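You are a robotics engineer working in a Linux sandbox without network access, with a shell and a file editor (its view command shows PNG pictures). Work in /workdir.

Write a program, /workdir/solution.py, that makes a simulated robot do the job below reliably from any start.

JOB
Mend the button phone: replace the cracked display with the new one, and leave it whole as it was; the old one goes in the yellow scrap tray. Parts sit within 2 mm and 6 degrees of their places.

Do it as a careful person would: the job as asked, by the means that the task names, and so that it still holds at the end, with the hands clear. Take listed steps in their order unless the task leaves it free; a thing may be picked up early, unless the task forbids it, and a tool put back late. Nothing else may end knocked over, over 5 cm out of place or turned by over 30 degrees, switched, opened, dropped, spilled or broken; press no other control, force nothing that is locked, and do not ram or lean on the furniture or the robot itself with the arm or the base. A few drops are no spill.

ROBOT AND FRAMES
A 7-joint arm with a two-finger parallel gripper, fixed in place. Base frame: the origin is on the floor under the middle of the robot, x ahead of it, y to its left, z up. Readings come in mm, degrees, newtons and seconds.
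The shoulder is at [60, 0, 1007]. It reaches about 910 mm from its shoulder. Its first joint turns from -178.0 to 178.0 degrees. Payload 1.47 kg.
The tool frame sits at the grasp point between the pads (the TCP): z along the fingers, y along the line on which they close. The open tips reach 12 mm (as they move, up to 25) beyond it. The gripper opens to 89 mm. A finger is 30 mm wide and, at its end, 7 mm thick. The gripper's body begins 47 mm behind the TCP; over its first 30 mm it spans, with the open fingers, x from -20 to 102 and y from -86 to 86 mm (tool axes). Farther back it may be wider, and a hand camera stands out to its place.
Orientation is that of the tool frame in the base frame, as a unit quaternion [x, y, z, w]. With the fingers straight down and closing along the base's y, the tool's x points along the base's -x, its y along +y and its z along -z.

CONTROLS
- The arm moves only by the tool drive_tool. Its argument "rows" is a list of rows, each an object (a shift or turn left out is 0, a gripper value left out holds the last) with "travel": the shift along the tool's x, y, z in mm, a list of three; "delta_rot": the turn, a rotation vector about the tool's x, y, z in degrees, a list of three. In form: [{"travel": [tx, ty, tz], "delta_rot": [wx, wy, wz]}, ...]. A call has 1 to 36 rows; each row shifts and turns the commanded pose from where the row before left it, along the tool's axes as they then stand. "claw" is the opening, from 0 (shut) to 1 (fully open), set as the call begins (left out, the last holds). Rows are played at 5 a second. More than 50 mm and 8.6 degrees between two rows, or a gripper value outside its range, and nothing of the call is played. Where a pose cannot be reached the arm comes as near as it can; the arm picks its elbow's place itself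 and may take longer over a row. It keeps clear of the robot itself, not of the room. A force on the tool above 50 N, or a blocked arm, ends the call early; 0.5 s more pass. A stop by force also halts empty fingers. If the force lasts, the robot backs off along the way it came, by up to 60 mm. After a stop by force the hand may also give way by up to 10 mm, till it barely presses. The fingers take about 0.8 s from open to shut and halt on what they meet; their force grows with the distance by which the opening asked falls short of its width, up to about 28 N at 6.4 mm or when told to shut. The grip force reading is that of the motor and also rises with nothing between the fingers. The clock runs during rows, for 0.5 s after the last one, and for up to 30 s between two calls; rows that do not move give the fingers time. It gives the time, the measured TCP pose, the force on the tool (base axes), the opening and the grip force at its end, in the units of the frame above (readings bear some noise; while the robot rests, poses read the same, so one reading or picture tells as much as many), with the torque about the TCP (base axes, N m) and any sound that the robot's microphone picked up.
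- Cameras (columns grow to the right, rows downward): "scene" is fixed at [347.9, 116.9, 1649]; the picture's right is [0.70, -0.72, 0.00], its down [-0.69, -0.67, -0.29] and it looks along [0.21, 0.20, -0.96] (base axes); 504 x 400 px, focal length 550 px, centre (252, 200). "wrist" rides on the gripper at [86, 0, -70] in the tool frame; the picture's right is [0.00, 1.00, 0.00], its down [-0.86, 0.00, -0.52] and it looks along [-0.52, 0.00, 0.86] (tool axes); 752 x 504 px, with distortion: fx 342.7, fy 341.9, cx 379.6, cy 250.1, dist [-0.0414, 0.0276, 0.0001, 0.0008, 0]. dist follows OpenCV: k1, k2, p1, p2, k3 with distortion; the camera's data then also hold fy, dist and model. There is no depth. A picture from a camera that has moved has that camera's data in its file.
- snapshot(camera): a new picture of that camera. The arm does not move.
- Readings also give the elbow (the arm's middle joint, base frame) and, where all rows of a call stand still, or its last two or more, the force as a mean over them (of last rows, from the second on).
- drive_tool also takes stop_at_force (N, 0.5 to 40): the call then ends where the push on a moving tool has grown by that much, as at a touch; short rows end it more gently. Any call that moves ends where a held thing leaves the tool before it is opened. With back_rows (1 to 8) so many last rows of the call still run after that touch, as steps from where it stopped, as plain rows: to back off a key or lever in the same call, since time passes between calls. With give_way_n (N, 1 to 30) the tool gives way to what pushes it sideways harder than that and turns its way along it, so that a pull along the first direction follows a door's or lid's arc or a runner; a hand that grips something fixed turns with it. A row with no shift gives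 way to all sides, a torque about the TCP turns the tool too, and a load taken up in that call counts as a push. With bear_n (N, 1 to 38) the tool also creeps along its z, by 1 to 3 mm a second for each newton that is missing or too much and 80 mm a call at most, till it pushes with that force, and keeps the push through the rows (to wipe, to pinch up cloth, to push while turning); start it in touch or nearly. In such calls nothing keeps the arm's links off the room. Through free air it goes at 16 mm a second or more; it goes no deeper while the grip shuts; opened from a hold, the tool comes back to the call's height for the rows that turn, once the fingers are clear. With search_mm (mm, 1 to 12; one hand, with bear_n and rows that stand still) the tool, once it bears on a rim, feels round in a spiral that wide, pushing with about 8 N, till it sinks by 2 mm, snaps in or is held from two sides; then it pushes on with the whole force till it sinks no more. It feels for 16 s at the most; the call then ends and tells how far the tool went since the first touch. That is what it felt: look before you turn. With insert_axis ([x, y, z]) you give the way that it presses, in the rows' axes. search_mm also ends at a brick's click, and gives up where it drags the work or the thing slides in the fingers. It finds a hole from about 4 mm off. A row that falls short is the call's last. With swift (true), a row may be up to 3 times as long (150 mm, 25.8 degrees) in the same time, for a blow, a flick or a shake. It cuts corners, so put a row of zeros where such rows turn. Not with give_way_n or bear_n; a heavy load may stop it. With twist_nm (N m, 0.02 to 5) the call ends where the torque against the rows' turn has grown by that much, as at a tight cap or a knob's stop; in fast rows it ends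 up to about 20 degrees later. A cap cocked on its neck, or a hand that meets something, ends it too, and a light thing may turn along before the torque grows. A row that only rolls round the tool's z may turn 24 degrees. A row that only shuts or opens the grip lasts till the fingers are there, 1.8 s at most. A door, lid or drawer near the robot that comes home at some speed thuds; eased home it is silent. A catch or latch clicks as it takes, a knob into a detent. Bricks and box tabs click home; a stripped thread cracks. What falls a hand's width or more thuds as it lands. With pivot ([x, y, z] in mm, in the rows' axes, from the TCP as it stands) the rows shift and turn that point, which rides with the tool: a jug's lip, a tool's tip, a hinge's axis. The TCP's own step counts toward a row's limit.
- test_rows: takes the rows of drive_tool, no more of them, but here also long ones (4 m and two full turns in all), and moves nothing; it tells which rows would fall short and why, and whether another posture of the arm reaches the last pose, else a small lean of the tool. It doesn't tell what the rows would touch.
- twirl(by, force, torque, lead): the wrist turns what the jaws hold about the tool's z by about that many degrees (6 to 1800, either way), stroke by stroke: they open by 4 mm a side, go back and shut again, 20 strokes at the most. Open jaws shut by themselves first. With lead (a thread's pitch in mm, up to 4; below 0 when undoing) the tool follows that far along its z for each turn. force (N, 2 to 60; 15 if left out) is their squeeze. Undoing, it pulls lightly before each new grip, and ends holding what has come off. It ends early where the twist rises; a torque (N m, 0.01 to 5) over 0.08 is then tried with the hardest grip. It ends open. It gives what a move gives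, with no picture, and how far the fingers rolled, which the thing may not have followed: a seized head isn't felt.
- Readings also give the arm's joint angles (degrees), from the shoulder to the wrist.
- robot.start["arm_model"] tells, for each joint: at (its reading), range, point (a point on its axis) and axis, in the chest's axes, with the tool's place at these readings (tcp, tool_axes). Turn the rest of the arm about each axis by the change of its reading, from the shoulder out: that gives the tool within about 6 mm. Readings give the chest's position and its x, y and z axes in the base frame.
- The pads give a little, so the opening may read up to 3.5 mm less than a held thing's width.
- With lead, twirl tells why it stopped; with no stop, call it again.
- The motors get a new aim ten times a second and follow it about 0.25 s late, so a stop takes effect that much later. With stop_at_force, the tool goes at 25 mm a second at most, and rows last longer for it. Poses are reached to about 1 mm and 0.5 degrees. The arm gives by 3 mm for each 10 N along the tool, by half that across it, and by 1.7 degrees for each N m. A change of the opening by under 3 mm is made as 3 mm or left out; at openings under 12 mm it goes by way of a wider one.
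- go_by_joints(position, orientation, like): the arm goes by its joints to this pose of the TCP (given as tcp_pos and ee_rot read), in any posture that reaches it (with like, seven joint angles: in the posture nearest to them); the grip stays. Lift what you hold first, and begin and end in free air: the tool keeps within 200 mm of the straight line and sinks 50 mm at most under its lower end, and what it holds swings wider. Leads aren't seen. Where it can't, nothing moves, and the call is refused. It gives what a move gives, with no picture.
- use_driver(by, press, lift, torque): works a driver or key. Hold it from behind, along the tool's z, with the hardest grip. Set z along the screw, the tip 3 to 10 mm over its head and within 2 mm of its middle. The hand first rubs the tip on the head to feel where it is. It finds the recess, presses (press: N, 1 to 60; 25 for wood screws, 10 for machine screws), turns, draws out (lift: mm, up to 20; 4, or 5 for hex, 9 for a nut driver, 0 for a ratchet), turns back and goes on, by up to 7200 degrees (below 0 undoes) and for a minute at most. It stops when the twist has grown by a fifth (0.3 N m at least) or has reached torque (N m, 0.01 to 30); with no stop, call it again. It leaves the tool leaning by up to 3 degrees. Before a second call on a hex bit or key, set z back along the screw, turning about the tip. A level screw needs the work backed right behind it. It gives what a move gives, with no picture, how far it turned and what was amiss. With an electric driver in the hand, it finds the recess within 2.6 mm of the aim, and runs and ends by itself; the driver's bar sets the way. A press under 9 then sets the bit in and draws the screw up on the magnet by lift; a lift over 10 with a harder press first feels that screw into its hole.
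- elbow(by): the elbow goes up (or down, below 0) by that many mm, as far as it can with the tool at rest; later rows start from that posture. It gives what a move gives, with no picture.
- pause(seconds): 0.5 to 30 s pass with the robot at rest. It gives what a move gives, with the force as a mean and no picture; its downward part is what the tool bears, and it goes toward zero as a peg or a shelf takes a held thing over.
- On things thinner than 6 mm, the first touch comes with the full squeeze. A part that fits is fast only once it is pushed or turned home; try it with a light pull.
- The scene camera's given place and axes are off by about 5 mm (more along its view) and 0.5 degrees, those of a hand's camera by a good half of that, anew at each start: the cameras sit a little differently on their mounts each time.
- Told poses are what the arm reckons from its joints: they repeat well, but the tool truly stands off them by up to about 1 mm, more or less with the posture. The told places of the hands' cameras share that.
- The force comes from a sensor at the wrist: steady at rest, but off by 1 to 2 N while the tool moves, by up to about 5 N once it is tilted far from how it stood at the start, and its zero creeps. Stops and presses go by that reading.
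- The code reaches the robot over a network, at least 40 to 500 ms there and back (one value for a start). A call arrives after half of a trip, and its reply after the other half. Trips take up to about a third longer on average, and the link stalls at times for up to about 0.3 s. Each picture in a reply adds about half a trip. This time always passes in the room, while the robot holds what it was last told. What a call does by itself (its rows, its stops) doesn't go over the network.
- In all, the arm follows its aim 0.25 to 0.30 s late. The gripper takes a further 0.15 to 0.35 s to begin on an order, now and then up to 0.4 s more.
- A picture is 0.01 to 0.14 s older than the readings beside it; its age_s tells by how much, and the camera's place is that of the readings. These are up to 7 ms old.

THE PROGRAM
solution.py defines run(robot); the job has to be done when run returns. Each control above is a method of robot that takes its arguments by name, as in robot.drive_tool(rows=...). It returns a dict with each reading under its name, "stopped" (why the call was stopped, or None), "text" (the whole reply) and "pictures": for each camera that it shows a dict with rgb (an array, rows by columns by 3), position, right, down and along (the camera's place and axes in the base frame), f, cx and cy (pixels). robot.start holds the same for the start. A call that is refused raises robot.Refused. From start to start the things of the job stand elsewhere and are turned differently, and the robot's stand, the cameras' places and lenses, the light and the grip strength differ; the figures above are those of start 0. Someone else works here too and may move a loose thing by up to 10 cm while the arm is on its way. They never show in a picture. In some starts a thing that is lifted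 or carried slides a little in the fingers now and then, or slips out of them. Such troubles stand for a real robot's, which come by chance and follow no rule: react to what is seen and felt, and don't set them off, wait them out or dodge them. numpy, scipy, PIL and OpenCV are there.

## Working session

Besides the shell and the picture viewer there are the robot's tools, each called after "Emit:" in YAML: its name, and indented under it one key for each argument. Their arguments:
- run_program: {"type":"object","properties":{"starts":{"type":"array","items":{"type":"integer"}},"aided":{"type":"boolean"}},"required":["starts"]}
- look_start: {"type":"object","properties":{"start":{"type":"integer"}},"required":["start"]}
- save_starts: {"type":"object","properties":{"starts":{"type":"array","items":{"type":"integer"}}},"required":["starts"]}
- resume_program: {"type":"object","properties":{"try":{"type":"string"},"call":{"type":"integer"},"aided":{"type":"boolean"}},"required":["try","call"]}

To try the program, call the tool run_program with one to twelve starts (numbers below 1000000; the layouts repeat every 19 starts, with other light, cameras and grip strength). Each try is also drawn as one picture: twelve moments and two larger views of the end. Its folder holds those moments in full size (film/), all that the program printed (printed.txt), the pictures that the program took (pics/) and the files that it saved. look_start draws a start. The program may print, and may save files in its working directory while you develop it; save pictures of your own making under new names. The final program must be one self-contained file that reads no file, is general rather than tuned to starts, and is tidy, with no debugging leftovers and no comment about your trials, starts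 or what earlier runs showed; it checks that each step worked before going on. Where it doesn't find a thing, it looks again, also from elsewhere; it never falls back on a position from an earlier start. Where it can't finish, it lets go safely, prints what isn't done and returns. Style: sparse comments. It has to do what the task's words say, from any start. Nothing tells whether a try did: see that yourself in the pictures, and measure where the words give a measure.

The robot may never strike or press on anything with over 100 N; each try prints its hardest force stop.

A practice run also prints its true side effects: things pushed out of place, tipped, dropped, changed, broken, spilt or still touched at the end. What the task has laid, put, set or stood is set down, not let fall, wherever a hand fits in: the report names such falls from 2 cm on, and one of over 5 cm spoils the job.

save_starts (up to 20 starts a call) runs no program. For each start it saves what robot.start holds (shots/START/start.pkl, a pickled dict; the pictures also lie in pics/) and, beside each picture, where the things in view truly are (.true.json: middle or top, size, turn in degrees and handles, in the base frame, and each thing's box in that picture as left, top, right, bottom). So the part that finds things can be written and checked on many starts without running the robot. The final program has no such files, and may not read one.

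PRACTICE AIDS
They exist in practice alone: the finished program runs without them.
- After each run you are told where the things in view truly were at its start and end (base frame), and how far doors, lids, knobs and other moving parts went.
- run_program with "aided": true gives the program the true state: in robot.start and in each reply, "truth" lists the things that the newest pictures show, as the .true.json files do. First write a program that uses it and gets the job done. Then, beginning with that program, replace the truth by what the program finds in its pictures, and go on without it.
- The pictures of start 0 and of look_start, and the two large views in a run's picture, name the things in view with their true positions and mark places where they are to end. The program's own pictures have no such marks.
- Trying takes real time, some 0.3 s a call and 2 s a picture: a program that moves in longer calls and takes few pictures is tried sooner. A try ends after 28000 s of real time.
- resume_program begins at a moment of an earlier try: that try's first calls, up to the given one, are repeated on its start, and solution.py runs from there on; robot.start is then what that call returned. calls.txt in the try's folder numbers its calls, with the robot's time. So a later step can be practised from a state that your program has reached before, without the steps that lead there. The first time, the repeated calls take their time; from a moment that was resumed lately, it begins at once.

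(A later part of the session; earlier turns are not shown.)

View /workdir/pics/a.png

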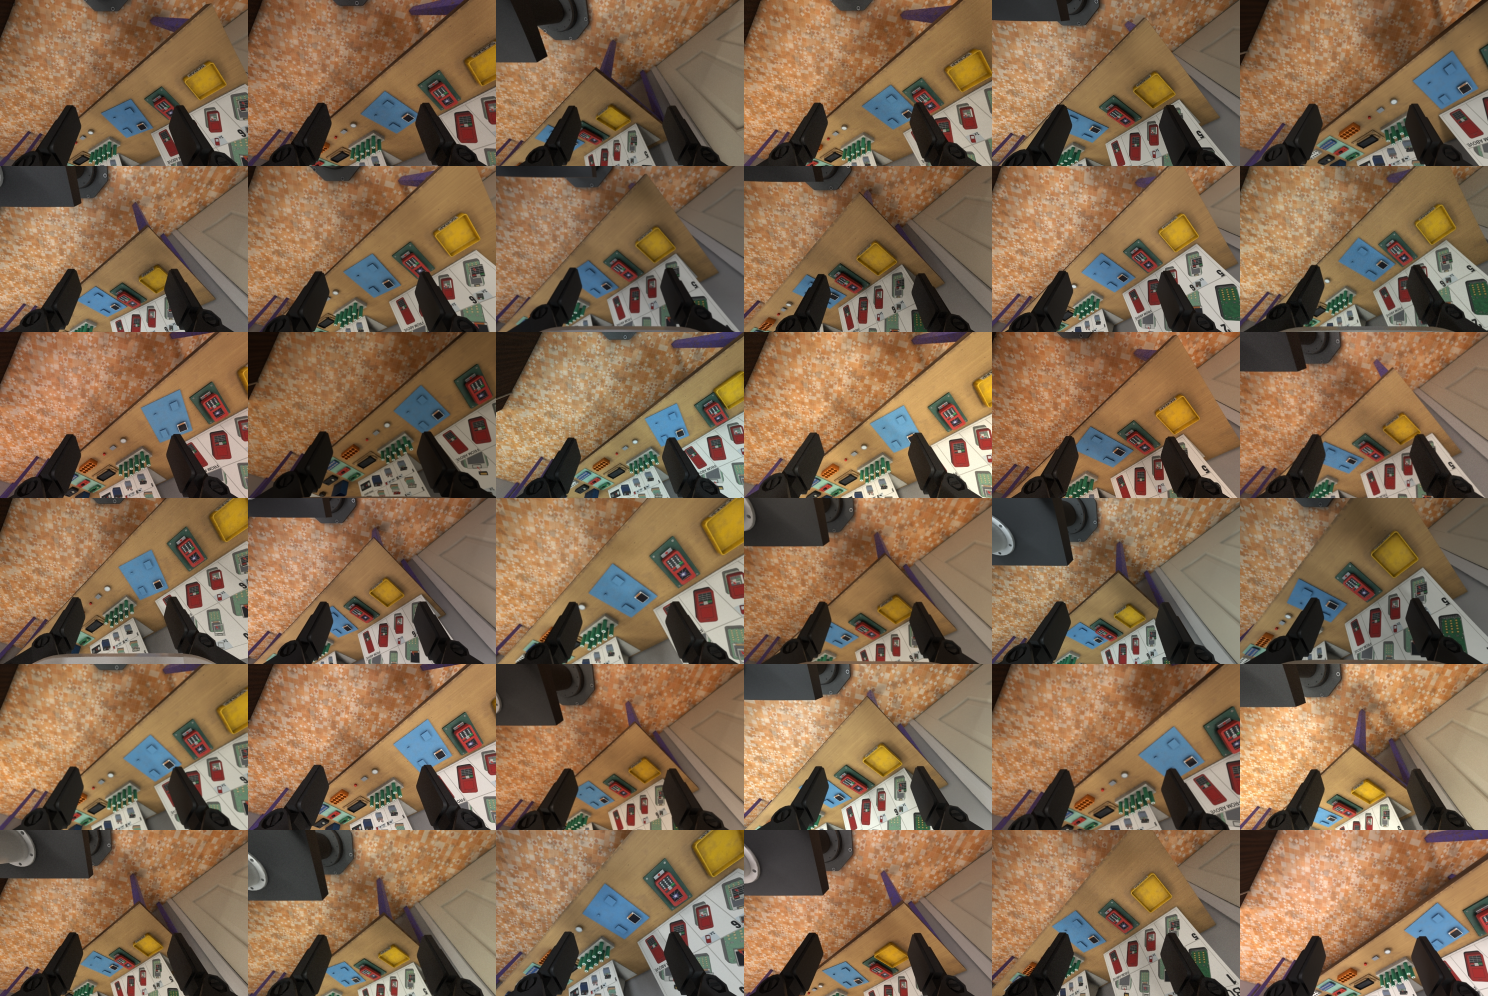

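```bash
cd /workdir && ls -la . dev runs && cat dev/p1_head.py dev/p2_shapes.py dev/p3_view.py
```

```text
.:
total 36
drwxr-xr-x  7 agent agent 4096 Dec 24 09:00 .
drwxr-xr-x 22 root  root  4096 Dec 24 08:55 ..
drwxr-xr-x  2 agent agent 4096 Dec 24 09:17 dev
drwxr-xr-x  2 agent agent 4096 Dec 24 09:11 pics
drwxr-xr-x  8 agent agent 4096 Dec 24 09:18 runs
drwxr-xr-x 41 agent agent 4096 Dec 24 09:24 shots
-rw-r--r--  1 agent agent 4818 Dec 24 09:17 solution.py
drwxr-xr-x  3 agent agent 4096 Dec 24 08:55 start0

dev:
total 43504
drwxr-xr-x 2 agent agent     4096 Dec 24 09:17 .
drwxr-xr-x 7 agent agent     4096 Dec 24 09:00 ..
-rw-r--r-- 1 agent agent 44458804 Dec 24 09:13 V0.pkl
-rw-r--r-- 1 agent agent     2382 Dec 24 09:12 ba.py
-rw-r--r-- 1 agent agent     2693 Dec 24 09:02 base.py
-rw-r--r-- 1 agent agent     1133 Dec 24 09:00 e1.py
-rw-r--r-- 1 agent agent     1756 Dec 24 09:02 e2.py
-rw-r--r-- 1 agent agent      973 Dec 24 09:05 e3.py
-rw-r--r-- 1 agent agent     2826 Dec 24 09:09 e4.py
-rw-r--r-- 1 agent agent     2125 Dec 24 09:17 e5.py
-rw-r--r-- 1 agent agent     1025 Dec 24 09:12 fing.py
-rw-r--r-- 1 agent agent     4599 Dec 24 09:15 geo.py
-rw-r--r-- 1 agent agent     1154 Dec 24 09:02 kin.py
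-rw-r--r-- 1 agent agent     1912 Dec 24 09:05 ortho.py
-rw-r--r-- 1 agent agent     1378 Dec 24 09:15 p1_head.py
-rw-r--r-- 1 agent agent     1394 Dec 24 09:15 p2_shapes.py
-rw-r--r-- 1 agent agent     3651 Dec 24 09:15 p3_view.py
-rw-r--r-- 1 agent agent     1755 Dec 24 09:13 pnp.py
-rw-r--r-- 1 agent agent      943 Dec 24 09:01 show.py
-rw-r--r-- 1 agent agent      176 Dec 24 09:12 x0.npy

runs:
total 32
drwxr-xr-x 8 agent agent 4096 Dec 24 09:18 .
drwxr-xr-x 7 agent agent 4096 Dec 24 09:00 ..
drwxr-xr-x 3 agent agent 4096 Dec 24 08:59 002_start1
drwxr-xr-x 4 agent agent 4096 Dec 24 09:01 003_start0
drwxr-xr-x 4 agent agent 4096 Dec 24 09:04 004_start0
drwxr-xr-x 4 agent agent 4096 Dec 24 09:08 005_start0
drwxr-xr-x 4 agent agent 4096 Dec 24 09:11 006_start0
drwxr-xr-x 4 agent agent 4096 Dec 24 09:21 007_start0
"""Replace the cracked display of the button phone.

Cover, keypad and bezel (with the earpiece in it) are lifted off and laid aside, the cracked display goes to the
scrap tray, and the phone is built up again round the new one. Things are found by fitting edge models to the
pictures. Lengths are in mm and angles in degrees; a pose is a 4 x 4 matrix whose y runs to the top of the phone.
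"""
import cv2
import numpy as np
from scipy.spatial.transform import Rotation


def pose(x=0., y=0., z=0., yaw=0.):
    c, s = np.cos(np.radians(yaw)), np.sin(np.radians(yaw))
    return np.array([[c, -s, 0, x], [s, c, 0, y], [0, 0, 1, z], [0, 0, 0, 1]], float)


def twist(v):
    T = pose(*v[:3])
    T[:3, :3] = Rotation.from_rotvec(v[3:6], degrees=True).as_matrix()
    return T


def offset(A, B):
    """Shift and rotation vector from A to B, in the axes of A."""
    D = inv(A) @ B
    return np.r_[D[:3, 3], Rotation.from_matrix(D[:3, :3]).as_rotvec(degrees=True)]


def apply(T, points):
    return np.asarray(points, float) @ T[:3, :3].T + T[:3, 3]


def yaw_of(T):
    return np.degrees(np.arctan2(T[1, 0], T[0, 0]))


def tilt_of(T):
    return np.degrees(np.arccos(min(T[2, 2], 1.)))


def level(T, z=None):
    return pose(T[0, 3], T[1, 3], T[2, 3] if z is None else z, yaw_of(T))


def raised(T, dz):
    return pose(z=dz) @ T


inv, norm = np.linalg.inv, np.linalg.norm


# An edge sample is a row of point, direction and colour weights; the weighted colour is higher on its left.
LIGHT, DARK, ANY = (.33, .34, .33), (-.33, -.34, -.33), (0, 0, 0)
RED, NOT_RED, GREEN = (.8, -.6, -.2), (-.8, .6, .2), (-.8, .8, 0)
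YELLOW, BLUE = (.5, .3, -.8), (-.8, .2, .6)


def line(a, b, colour, pitch=1.2):
    a, b = np.array(a, float), np.array(b, float)
    n = max(1, round(norm(b - a) / pitch))
    return np.array([np.r_[a + (b - a) * (i + .5) / n, (b - a) / norm(b - a), colour] for i in range(n)])


def arc(x, y, z, r, colour, n=12, start=0, span=360):
    angles = np.radians(start + span * (np.arange(n) + .5) / n)
    return np.array([[x + r * c, y + r * s, z, -s, c, 0, *colour] for c, s in zip(np.cos(angles), np.sin(angles))])


def box(half, y0, y1, z, colour, sides='nrfl', x=0., trim=1., pitch=1.2):
    """The near, right, far and left sides of a level rectangle."""
    x0, x1 = x - half, x + half
    ends = {'n': ((x0 + trim, y0, z), (x1 - trim, y0, z)), 'r': ((x1, y0 + trim, z), (x1, y1 - trim, z)),
            'f': ((x1 - trim, y1, z), (x0 + trim, y1, z)), 'l': ((x0, y1 - trim, z), (x0, y0 + trim, z))}
    return np.vstack([line(*ends[side], colour, pitch) for side in sides])


def tip_depth(opening):
    """How far the fingertips reach beyond the TCP; they swing on links of 55 mm."""
    return np.sqrt(55. ** 2 - (opening / 2 - 9.) ** 2) - 30.


class View:
    """A picture with its camera's pose and, for the wrist camera, the hand that hides some of it."""

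    def __init__(self, picture, mount=np.eye(4), tool=None, opening=None):
        self.rgb = np.asarray(picture['rgb'], np.float32)
        told = pose(*picture['position'])
        axes = np.array([picture['right'], picture['down'], picture['along']], float).T
        told[:3, :3] = Rotation.from_matrix(axes).as_matrix()
        self.camera = told @ mount
        self.focal = np.array([picture['f'], picture.get('fy', picture['f'])])
        self.centre = np.array([picture['cx'], picture['cy']])
        self.dist = picture.get('dist', np.zeros(5))
        self.tool, self.opening = tool, opening

    def project(self, points):
        q = apply(inv(self.camera), points)
        depth = np.maximum(q[..., 2], 1.)
        x, y = np.clip(q[..., 0] / depth, -3, 3), np.clip(q[..., 1] / depth, -3, 3)
        k1, k2, p1, p2, k3 = self.dist
        r = x * x + y * y
        g = 1 + r * (k1 + r * (k2 + r * k3))
        bent = [x * g + 2 * p1 * x * y + p2 * (r + 2 * x * x), y * g + 2 * p2 * x * y + p1 * (r + 2 * y * y)]
        return np.stack(bent, -1) * self.focal + self.centre

    def sample(self, uv):
        uv = uv.astype(np.float32)
        return cv2.remap(self.rgb, uv[..., 0], uv[..., 1], cv2.INTER_CUBIC, borderMode=cv2.BORDER_REPLICATE)

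    def sees(self, points, blocks=()):
        """Which points are in the picture and behind neither the fingers nor a block (pose, low, high corner)."""
        uv = self.project(points)
        seen = ((uv > 3) & (uv < np.array(self.rgb.shape[1::-1]) - 4)).all(-1)
        blocks = list(blocks)
        if self.tool is not None:
            y, z = self.opening / 2, tip_depth(self.opening)
            for side in (self.tool, self.tool @ pose(yaw=180)):
                blocks += [(side, (-16, y + .3, z - 45), (16, y + 10, z)),
                           (side, (-21, y + 2, z - 90), (21, y + 45, z - 32))]
        for T, low, high in blocks:
            eye = apply(inv(T), self.camera[:3, 3])
            ray = apply(inv(T), points) - eye + 1e-9
            a, b = (np.array(low) - eye) / ray, (np.array(high) - eye) / ray
            seen &= np.minimum(a, b).max(-1) > np.minimum(np.maximum(a, b).min(-1), 1)
        return seen

    def edges(self, shape, T, reach):
        """For each sample, the best edge within reach pixels across it: its place, normal and strength."""
        uv = self.project(apply(T, shape[:, :3]))
        along = self.project(apply(T, shape[:, :3] + .2 * shape[:, 3:6])) - uv
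        along /= norm(along, axis=1, keepdims=True) + 1e-9
        normal = np.stack([along[:, 1], -along[:, 0]], 1)
        steps = np.arange(-reach - 1.5, reach + 1.51, .5)
        path = uv[:, None] + steps[:, None] * normal[:, None]
        profile = sum(self.sample(path + k * along[:, None]) for k in (-1, 0, 1)) / 3
        slope = profile[:, 4:] + profile[:, 3:-1] - profile[:, 1:-3] - profile[:, :-4]
        slope /= 1.5 * (profile.mean(1, keepdims=True) + 12)
        response = np.where(shape[:, 6:].any(1)[:, None], (slope * shape[:, None, 6:]).sum(2), .6 * norm(slope, axis=2))
        before, here, after, steps = response[:, :-2], response[:, 1:-1], response[:, 2:], steps[3:-3]
        peaks = np.where((here >= before) & (here > after), here, 0)
        best = np.arange(len(uv)), np.argmax(np.minimum(peaks, .5) / (1 + (steps / reach) ** 2), 1)
        shift = .25 * (after - before)[best] / np.maximum((2 * here - before - after)[best], 1e-6)
        return uv + (steps[best[1]] + np.clip(shift, -.5, .5))[:, None] * normal, normal, peaks[best]
```

```bash
cd /workdir && cat dev/base.py dev/ortho.py dev/show.py dev/geo.py dev/fing.py dev/kin.py dev/pnp.py
```

```text
import numpy as np, cv2, pickle
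from scipy.spatial.transform import Rotation as Rot

def rz(a):
    return Rot.from_euler('z', a, degrees=True).as_matrix()
DOWN = np.diag([-1., 1., -1.])
def tool(yaw, pitch=0., roll=0.):
    """yaw: the thing's yaw (its y axis points away from the robot)."""
    return rz(yaw + 90) @ DOWN @ Rot.from_euler('yx', [pitch, roll], degrees=True).as_matrix()

class Arm:
    def __init__(s, robot):
        s.r = robot; s.upd(robot.start); s.n = 0
    def upd(s, d):
        s.d = d
        if 'tcp_pos' in d:
            s.p = np.array(d['tcp_pos'], float); s.R = Rot.from_quat(d['ee_rot']).as_matrix()
        if 'truth' in d:
            if not hasattr(s, 'T'): s.T = {}
            tr = d['truth']
            for t in (tr['things'] if isinstance(tr, dict) else tr): s.T[t['name']] = t
        return d
    def rows(s, p, R=None, step=45., rstep=8.):
        R = s.R if R is None else R
        dp = np.array(p, float) - s.p
        rv = Rot.from_matrix(s.R.T @ R).as_rotvec()
        n = int(max(1, np.ceil(np.linalg.norm(dp) / step), np.ceil(np.degrees(np.linalg.norm(rv)) / rstep)))
        n = min(n, 34)
        out = []
        for i in range(n):
            Ri = s.R @ Rot.from_rotvec(rv * i / n).as_matrix()
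            out.append({'travel': (Ri.T @ dp / n).tolist(), 'delta_rot': np.degrees(rv / n).tolist()})
        return out
    def move(s, p, R=None, step=45., still=0, tag='', **kw):
        d = s.upd(s.r.drive_tool(rows=s.rows(p, R, step) + [{'travel': [0, 0, 0]}] * still, **kw))
        s.say(tag + ' err ' + str(np.round(s.p - p, 1)))
        return d
    def grip(s, mm, n=1):
        d = s.upd(s.r.drive_tool(rows=[{'travel': [0, 0, 0]}] * n, claw=float(np.clip(mm / 88.9, 0, 1))))
        s.say(f'grip {mm}')
        return d
    def say(s, tag):
        d = s.d
        extra = [l for l in d['text'].split('\n') if l.split(':')[0] not in ('t', 'tcp_pos', 'ee_rot', 'ft_force', 'wrist_torque', 'grip_width', 'finger_force', 'joint angles', 'elbow', 'chest position', 'chest axes', 'truth', "joints allow a turn about the tool's z of")]
        print(tag, 't', d.get('t'), d.get('tcp_pos'), 'F', d.get('ft_force'), 'M', d.get('wrist_torque'), 'w', d.get('grip_width'), d.get('finger_force'), d.get('stopped'), [round(x) for x in d.get('joint angles', [])], extra)
    def snap(s, name, cam='wrist'):
        d = s.upd(s.r.snapshot(camera=cam))
        pic = dict(d['pictures'][cam]); pic['tcp'] = s.p; pic['R'] = s.R; pic['truth'] = d.get('truth'); pic['w'] = d.get('grip_width')
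        pickle.dump(pic, open(name + '.pkl', 'wb'))
        return pic

def tip(w):
    return 12 + np.sqrt(55 ** 2 - (35.465 - (88.9 - w) / 2) ** 2) - 42.04
import sys,pickle,cv2,numpy as np
sys.path.insert(0,'/workdir/dev')
from base import rz
def project(pic,P):
    Q=(np.asarray(P,float)-pic['position'])@np.array([pic['right'],pic['down'],pic['along']]).T
    x=Q[...,0]/Q[...,2];y=Q[...,1]/Q[...,2]
    k1,k2,p1,p2,k3=pic.get('dist',np.zeros(5));r=x*x+y*y;g=1+r*(k1+r*(k2+r*k3))
    return np.stack([pic['f']*(x*g+2*p1*x*y+p2*(r+2*x*x))+pic['cx'],pic.get('fy',pic['f'])*(y*g+p1*(r+2*y*y)+2*p2*x*y)+pic['cy']],-1)
def load(run,n):
    import glob
    return pickle.load(open(glob.glob(f'/workdir/runs/{run}*/{n}.pkl')[0],'rb'))
def ortho(pic,c,yaw,z,xr,yr,s=8,grid=10,plane='z'):
    X,Y=np.meshgrid(np.arange(xr[0],xr[1],1/s),np.arange(yr[1],yr[0],-1/s))
    L={'z':[X,Y,X*0+z],'x':[X*0+z,X,Y],'y':[X,X*0+z,Y]}[plane]
    P=np.stack(L,-1)@rz(yaw).T+[c[0],c[1],0]
    uv=project(pic,P).astype(np.float32)
    im=cv2.remap(pic['rgb'][...,::-1],uv[...,0],uv[...,1],cv2.INTER_CUBIC)
    im=np.clip(255*(im/255.)**0.75,0,255).astype(np.uint8)
    if grid:
      o=im.copy()
      for x in range(int(np.ceil(xr[0]/grid))*grid,int(xr[1]),grid):
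        u=int(round((x-xr[0])*s));cv2.line(o,(u,0),(u,9999),(0,255,255),1);cv2.putText(im,str(x),(u+2,12),0,.4,(0,255,255));cv2.putText(o,str(x),(u+2,12),0,.4,(0,255,255))
      for y in range(int(np.ceil(yr[0]/grid))*grid,int(yr[1]),grid):
        v=int(round((yr[1]-y)*s));cv2.line(o,(0,v),(9999,v),(0,255,255),1);cv2.putText(im,str(y),(2,v-2),0,.4,(0,255,255));cv2.putText(o,str(y),(2,v-2),0,.4,(0,255,255))
      im=cv2.addWeighted(im,.7,o,.3,0)
    return im
def save(name,ims,cols=None):
    cols=cols or len(ims)
    H=max(i.shape[0] for i in ims);W=max(i.shape[1] for i in ims)
    ims=[cv2.copyMakeBorder(i,0,H-i.shape[0],0,W-i.shape[1],0) for i in ims]
    while len(ims)%cols: ims.append(ims[0]*0)
    cv2.imwrite('/workdir/pics/'+name+'.png',np.vstack([np.hstack(ims[i:i+cols]) for i in range(0,len(ims),cols)]))
import sys,pickle,cv2,numpy as np
# show.py out run scale cols name[:x0,y0,x1,y1] ...   (pictures turned by 180 degrees)
out,run,scale,cols=sys.argv[1],sys.argv[2],float(sys.argv[3]),int(sys.argv[4])
ims=[]
for n in sys.argv[5:]:
    box=None
    if ':' in n: n,b=n.split(':'); box=[int(v) for v in b.split(',')]
    im=pickle.load(open(f'{run}/{n}.pkl','rb'))['rgb'][::-1,::-1,::-1]
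    if box: im=im[box[1]:box[3],box[0]:box[2]]
    im=cv2.resize(np.ascontiguousarray(im),None,fx=scale,fy=scale,interpolation=cv2.INTER_CUBIC)
    im=np.clip(255*(im/255.)**0.75,0,255).astype(np.uint8)
    cv2.putText(im,n,(5,18),0,0.6,(0,255,255),1)
    ims.append(im)
H=max(i.shape[0] for i in ims);W=max(i.shape[1] for i in ims)
ims=[cv2.copyMakeBorder(i,0,H-i.shape[0],0,W-i.shape[1],0) for i in ims]
while len(ims)%cols: ims.append(ims[0]*0)
cv2.imwrite('/workdir/pics/'+out+'.png',np.vstack([np.hstack(ims[i:i+cols]) for i in range(0,len(ims),cols)]))
import pickle,sys
exec(open('p1_head.py').read()+open('p2_shapes.py').read()+open('p3_view.py').read())
from scipy.optimize import least_squares
V=pickle.load(open('V0.pkl','rb'))
G=float(sys.argv[1]) if len(sys.argv)>1 else 1
PH=pose(564.3,309.7,766,-45)
P0=dict(pr=2.6,sx=32.5,sy=74.5,sz=-17,sr=3,doty=-61.5,dotz=-5,dotr=4,px=40.5,py=82.5,pz=-18.5,
 dx=0,dy=20.5,dw=17,dn=-22,df=22,dz=3.2,sw=15.5,sn=-16.5,sf=20.5,ow=11,on=-21.7,of=-17.2,oz=3.3,
 bx=0,bw=18.5,bn=-23.8,bf=32.3,bz=3.8,ww=15.5,wn=-16.7,wf=20.5,kw=8.3,kn=22.7,kf=32,kz=4.3,gx=0,gw=5.5,gn=25,gf=30,gz=7,
 kx=0,yw=20,yn=-23.7,yz=4.7,ey=-21,ez=5,tz=9,gy0=4.3,gp=7.3,gc=11.8,gh=2.5,ghw=1.75,cw=5.45,cf=15.3,cz=8.6,tf=21.5,lf=29,lz=4.7,lw=17,
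 cx=0,vw=24.5,vn=-56.5,vf=56.5,vz=9,hw=18,hn=-51,hf=-6.5,uw=15,un=4,uf=41,bias=0)
def shapes(p):
    globals().update(p)
    S={}
    S['pads']=np.vstack([arc(x,y,0,pr,RED) for x in(-12,0,12) for y in(-13.5,-22.5,-30.5,-38.5,-46.5)])
    S['near']=np.vstack([arc(x*sx,-sy,sz,sr,LIGHT) for x in(-1,1)]+[arc(0,doty,dotz,dotr,RED,16)])
    S['far']=np.vstack([arc(x*sx,sy,sz,sr,LIGHT) for x in(-1,1)])
    S['plate']=box(px,-py,py,pz,BLUE,'rfl',trim=5,pitch=5.01)
    d=np.vstack([box(dw,dn,df,dz,LIGHT,'rfl'),box(sw,sn,sf,dz,DARK),box(ow,on,of,oz,YELLOW,pitch=1.25)]);d[:,:2]+=[dx,dy];S['disp']=d
    d=np.vstack([box(bw,bn,bf,bz,LIGHT,'nrl'),box(ww,wn,wf,bz,DARK),box(kw,kn,kf,kz,DARK,'rl',trim=2,pitch=1.3),box(kw,kn,kf,bz,DARK,'n',trim=2,pitch=1.25),box(gw,gn,gf,gz,LIGHT,x=gx,pitch=1)]);d[:,:2]+=[bx,20.5];S['bez']=d
    d=[box(yw,yn,23,yz,LIGHT,'rl',trim=8,pitch=1.22),box(yw,yn,0,0,LIGHT,'n',trim=15,pitch=1.25),box(lw,0,lf,lz,LIGHT,'f')]
    for c in(-1,0,1):
        d+=[box(4,ey,0,ez,DARK,'n',x=c*gc)]
        for r in range(4):
            if r==3 and c: continue
            y=gy0-gp*r;d+=[box(ghw,y-gh,y+gh,tz,LIGHT,'nfrl' if (c,r) in((0,3),) else 'nf',x=c*gc,pitch=.75)]
    for c,col in((-1,GREEN),(1,RED)): d+=[box(cw,cf-5.6,cf,cz,col,'rfl',x=c*gc,pitch=1.25),box(cw,0,tf,cz,DARK,'f',x=c*gc,pitch=1.25)]
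    d=np.vstack(d);d[:,:2]+=[kx,-29];S['key']=d
    d=np.vstack([box(vw,vn,vf,vz,RED,'rfl',trim=9,pitch=2.07),box(hw,hn,hf,vz,NOT_RED,'n',pitch=2),box(hw,hn,hf,vz,DARK,'rfl',pitch=2.02),box(uw,un,uf,vz,NOT_RED,'n',pitch=2)]);d[:,0]+=cx;S['cov']=d
    return S
use={'b1':'pads near far plate bez','b2':'pads bez','d1':'pads near far plate disp','d2':'pads disp','d3':'pads disp near','e1':'pads near far plate','e2':'pads near far','e3':'pads near far','bheld':'pads near bez plate','dlift':'pads near plate','blift':'pads near plate','dpre':'pads near disp plate',
 'kph0':'near far plate bez key','kph1':'near far plate bez key','kph2':'far plate bez key','kph3':'near far plate bez key','kph4':'near far bez key','kph6':'near far bez key','kheld6':'near plate key',
 'cph0':'near cov plate','cph1':'near cov plate','cph2':'near cov plate','cph6':'near far cov plate','kpre':'near cov plate','cph4a':'near far cov'}
views={n:View(V[n],tool=np.block([[V[n]['R'],V[n]['tcp'][:,None]],[0,0,0,1]]),opening={'bheld':37,'dlift':34,'blift':37,'dpre':42,'kheld6':40,'kpre':62}.get(n,88.8)) for n in use}
for v in views.values(): v.rgb=(160*(v.rgb/160)**G).astype(np.float32)
keys=list(P0);x=np.r_[[P0[k] for k in keys],np.zeros(6*len(use))];x00=x.copy()
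_round=round;counts=[];mode=[0]
def round(v,*a):
    if a: return _round(v,*a)
    if mode[0]==0: counts.append(_round(v)); return counts[-1]
    mode[0]+=1; return counts[mode[0]-2]
shapes(P0)
def build(x):
    mode[0]=1;S=shapes(dict(zip(keys,x)));return {n:np.vstack([S[k] for k in u.split()]) for n,u in use.items()},S
for reach in(3,2,1.5,1.5):
    B,S=build(x);obs={}
    e=x[len(keys):].reshape(-1,6)
    for i,n in enumerate(use):
        T=PH@twist(e[i]);uv,nr,st=views[n].edges(B[n],T,reach)
        ok=(st>.12)&views[n].sees(apply(T,B[n][:,:3]),[(T,(-24,-56,-11),(24,56,8 if 'cov' in use[n] else -1))]);obs[n]=(ok,uv[ok],nr[ok])
    cache={}
    def f(x):
        k=x[:len(keys)].tobytes()
        if k not in cache: cache.clear();cache[k]=build(x)[0]
        B=cache[k];e=x[len(keys):].reshape(-1,6);r=[]
        for i,n in enumerate(use):
            ok,uv,nr=obs[n];r.append((((views[n].project(apply(PH@twist(e[i]),B[n][ok,:3]))-uv)*nr).sum(1)-x[len(keys)-1]*B[n][ok,6:].sum(1))/.15)
        return np.r_[np.concatenate(r),(e/[.3,.3,.3,.03,.03,.05]).ravel(),(x-x00)[:len(keys)]/1.]
    r=least_squares(f,x,loss='soft_l1',max_nfev=8);x=r.x;print(np.median(abs(r.fun))*.15)
print({k:float(_round(v,2)) for k,v in zip(keys,x)})
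if len(sys.argv)>2:
  for n,e in zip(use,x[len(keys):].reshape(-1,6)): print(n,e.round(2))
from ba import *
x=np.load('x0.npy')
def toolpic(pic,x):
    q=corr(pic,x);R=pic['R']
    q['position']=R.T@(q['position']-pic['tcp'])
    for k in('right','down','along'):q[k]=R.T@q[k]
    return q
from base import tip
def face(q,w,side,dy=0,s=14):
    X,Z=np.meshgrid(np.arange(-25,25,1/s),np.arange(-45,8,1/s))
    P=np.stack([X,X*0+side*(w/2+dy),Z+tip(w)],-1);uv=project(q,P).astype(np.float32)
    im=cv2.remap(q['rgb'][...,::-1],uv[...,0],uv[...,1],cv2.INTER_CUBIC)
    im=np.clip(255*(im/255.)**0.55,0,255).astype(np.uint8);o=im.copy()
    for v in range(-25,25,5):cv2.line(o,(int((v+25)*s),0),(int((v+25)*s),999),(0,255,255) if v else (0,0,255))
    for v in range(-45,8,5):cv2.line(o,(0,int((v+45)*s)),(999,int((v+45)*s)),(0,255,255) if v else (0,0,255))
    return cv2.addWeighted(im,.7,o,.3,0)
if __name__=='__main__':
  ims=[]
  for run,n,w in(('003','mat2',88.8),):
    for dx in (0,-.9):
      q=toolpic(load(run,n),x+[dx,0,0,0,0,0]);print(q['position'])
      ims+=[face(q,w,1),face(q,w,-1)]
  save('a',ims,2)
import pickle, numpy as np
from scipy.spatial.transform import Rotation as Rot
from scipy.optimize import least_squares
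import sys; sys.path.insert(0,'/workdir/dev')
from base import *
d=pickle.load(open('/workdir/shots/0/start.pkl','rb')); M=d['arm_model']
def fk(q):
    p=np.array(M['tcp']);R=np.array(M['tool_axes']).T
    for i in range(6,-1,-1):
        r=Rot.from_rotvec(np.array(M['axis'][i])*np.radians(q[i]-M['at'][i])).as_matrix()
        p=r@(p-M['point'][i])+M['point'][i];R=r@R
    return p+d['chest position'],R
def ik(p,R,j5,q0):
    def f(q):
        a,b=fk(q); return np.r_[a-p,300*Rot.from_matrix(b@R.T).as_rotvec(),q[4]-j5]
    r=least_squares(f,q0); return r.x,r.cost
if __name__=='__main__':
  for p,yaw in (([564,310,790],-45),([494,451,790],-45),([423,380,790],-45),([423,380,900],-45),([600,416,790],-45),([747,224,780],-43),([574,283,780],-67),([487,529,780],-45)):
    print(p,yaw)
    az=np.degrees(np.arctan2(p[1],p[0]-60))
    for sg in (1,-1):
      q=np.array([az,30,0,90,0,60,165.])
      for j5 in (0,10,20,30,45):
        q,c=ik(np.array(p),tool(yaw),sg*j5,q)
        if j5 or sg>0: print('   ',np.round(q),round(c,3))
from ba import *
x0=np.load('x0.npy')
PADS=np.array([[x,y,766.] for x in(-12,0,12) for y in(-13.5,-22.5,-30.5,-38.5,-46.5)])
def fix(pic,usepads=True):
    q=corr(pic,x0);q['position']=q['position']+rz(Y)@[.9,0,.6]
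    for it in range(2*usepads):
        obs=[]
        for j,p in enumerate(PADS):
            im,L=patch(q,p,4)
            if im is None: continue
            f=(im[...,0]-im[...,1]);lo,hi=np.percentile(f,[20,90])
            if hi-lo<20: continue
            lab,n=ni.label(f>(lo+hi)/2);k=np.argmax(np.bincount(lab.ravel())[1:])+1;m=lab==k
            if m[0].any() or m[-1].any() or m[:,0].any() or m[:,-1].any() or m.sum()<1000: continue
            obs.append((j,project(q,L[m].mean(0)@rz(Y).T+C)))
        P=PADS@rz(Y).T+C
        r=least_squares(lambda v:np.r_[np.concatenate([(project(corr(q,v),P[j])-uv)/.05 for j,uv in obs]),v/[1,1,1,.03,.03,.03]],np.zeros(6))
        if it==0: print(len(obs),r.x.round(2),r.fun.std()*.05)
        q=corr(q,r.x)
    return q
if __name__=='__main__':
    V={n:fix(load('006',n)) for n in ['b1','b2','d1','d2','d3','e1','e2','e3','bheld','dlift','blift','dpre']}
    for n in ['ph0','ph1','ph2','ph3','ph4','ph5','ph6','pre','held']: V['k'+n]=fix(load('004',n),0)
    for n in ['ph0','ph1','ph2','ph3','ph4','ph4a','ph5','ph6','mat0','mat1','mat2']: V['c'+n]=fix(load('003',n),0)
    for n in ['kheld','kover','kput','bover','bput','dput','klift']: V[n+'6']=fix(load('006',n),0)
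    pickle.dump(V,open('V0.pkl','wb'))
    save('a',[ortho(V['e3'],C,Y,767.2,(-30,30),(-60,60),9,5),ortho(V['d3'],C,Y,769.2,(-30,30),(-60,60),9,5),ortho(V['b1'],C,Y,769.5,(-30,30),(-60,60),9,5)])
    save('b',[ortho(V['e2'],C,Y,18.3,(-10,70),(752,780),18,5,'x'),ortho(V['b2'],C,Y,18.5,(-10,70),(752,780),18,5,'x')],1)
```

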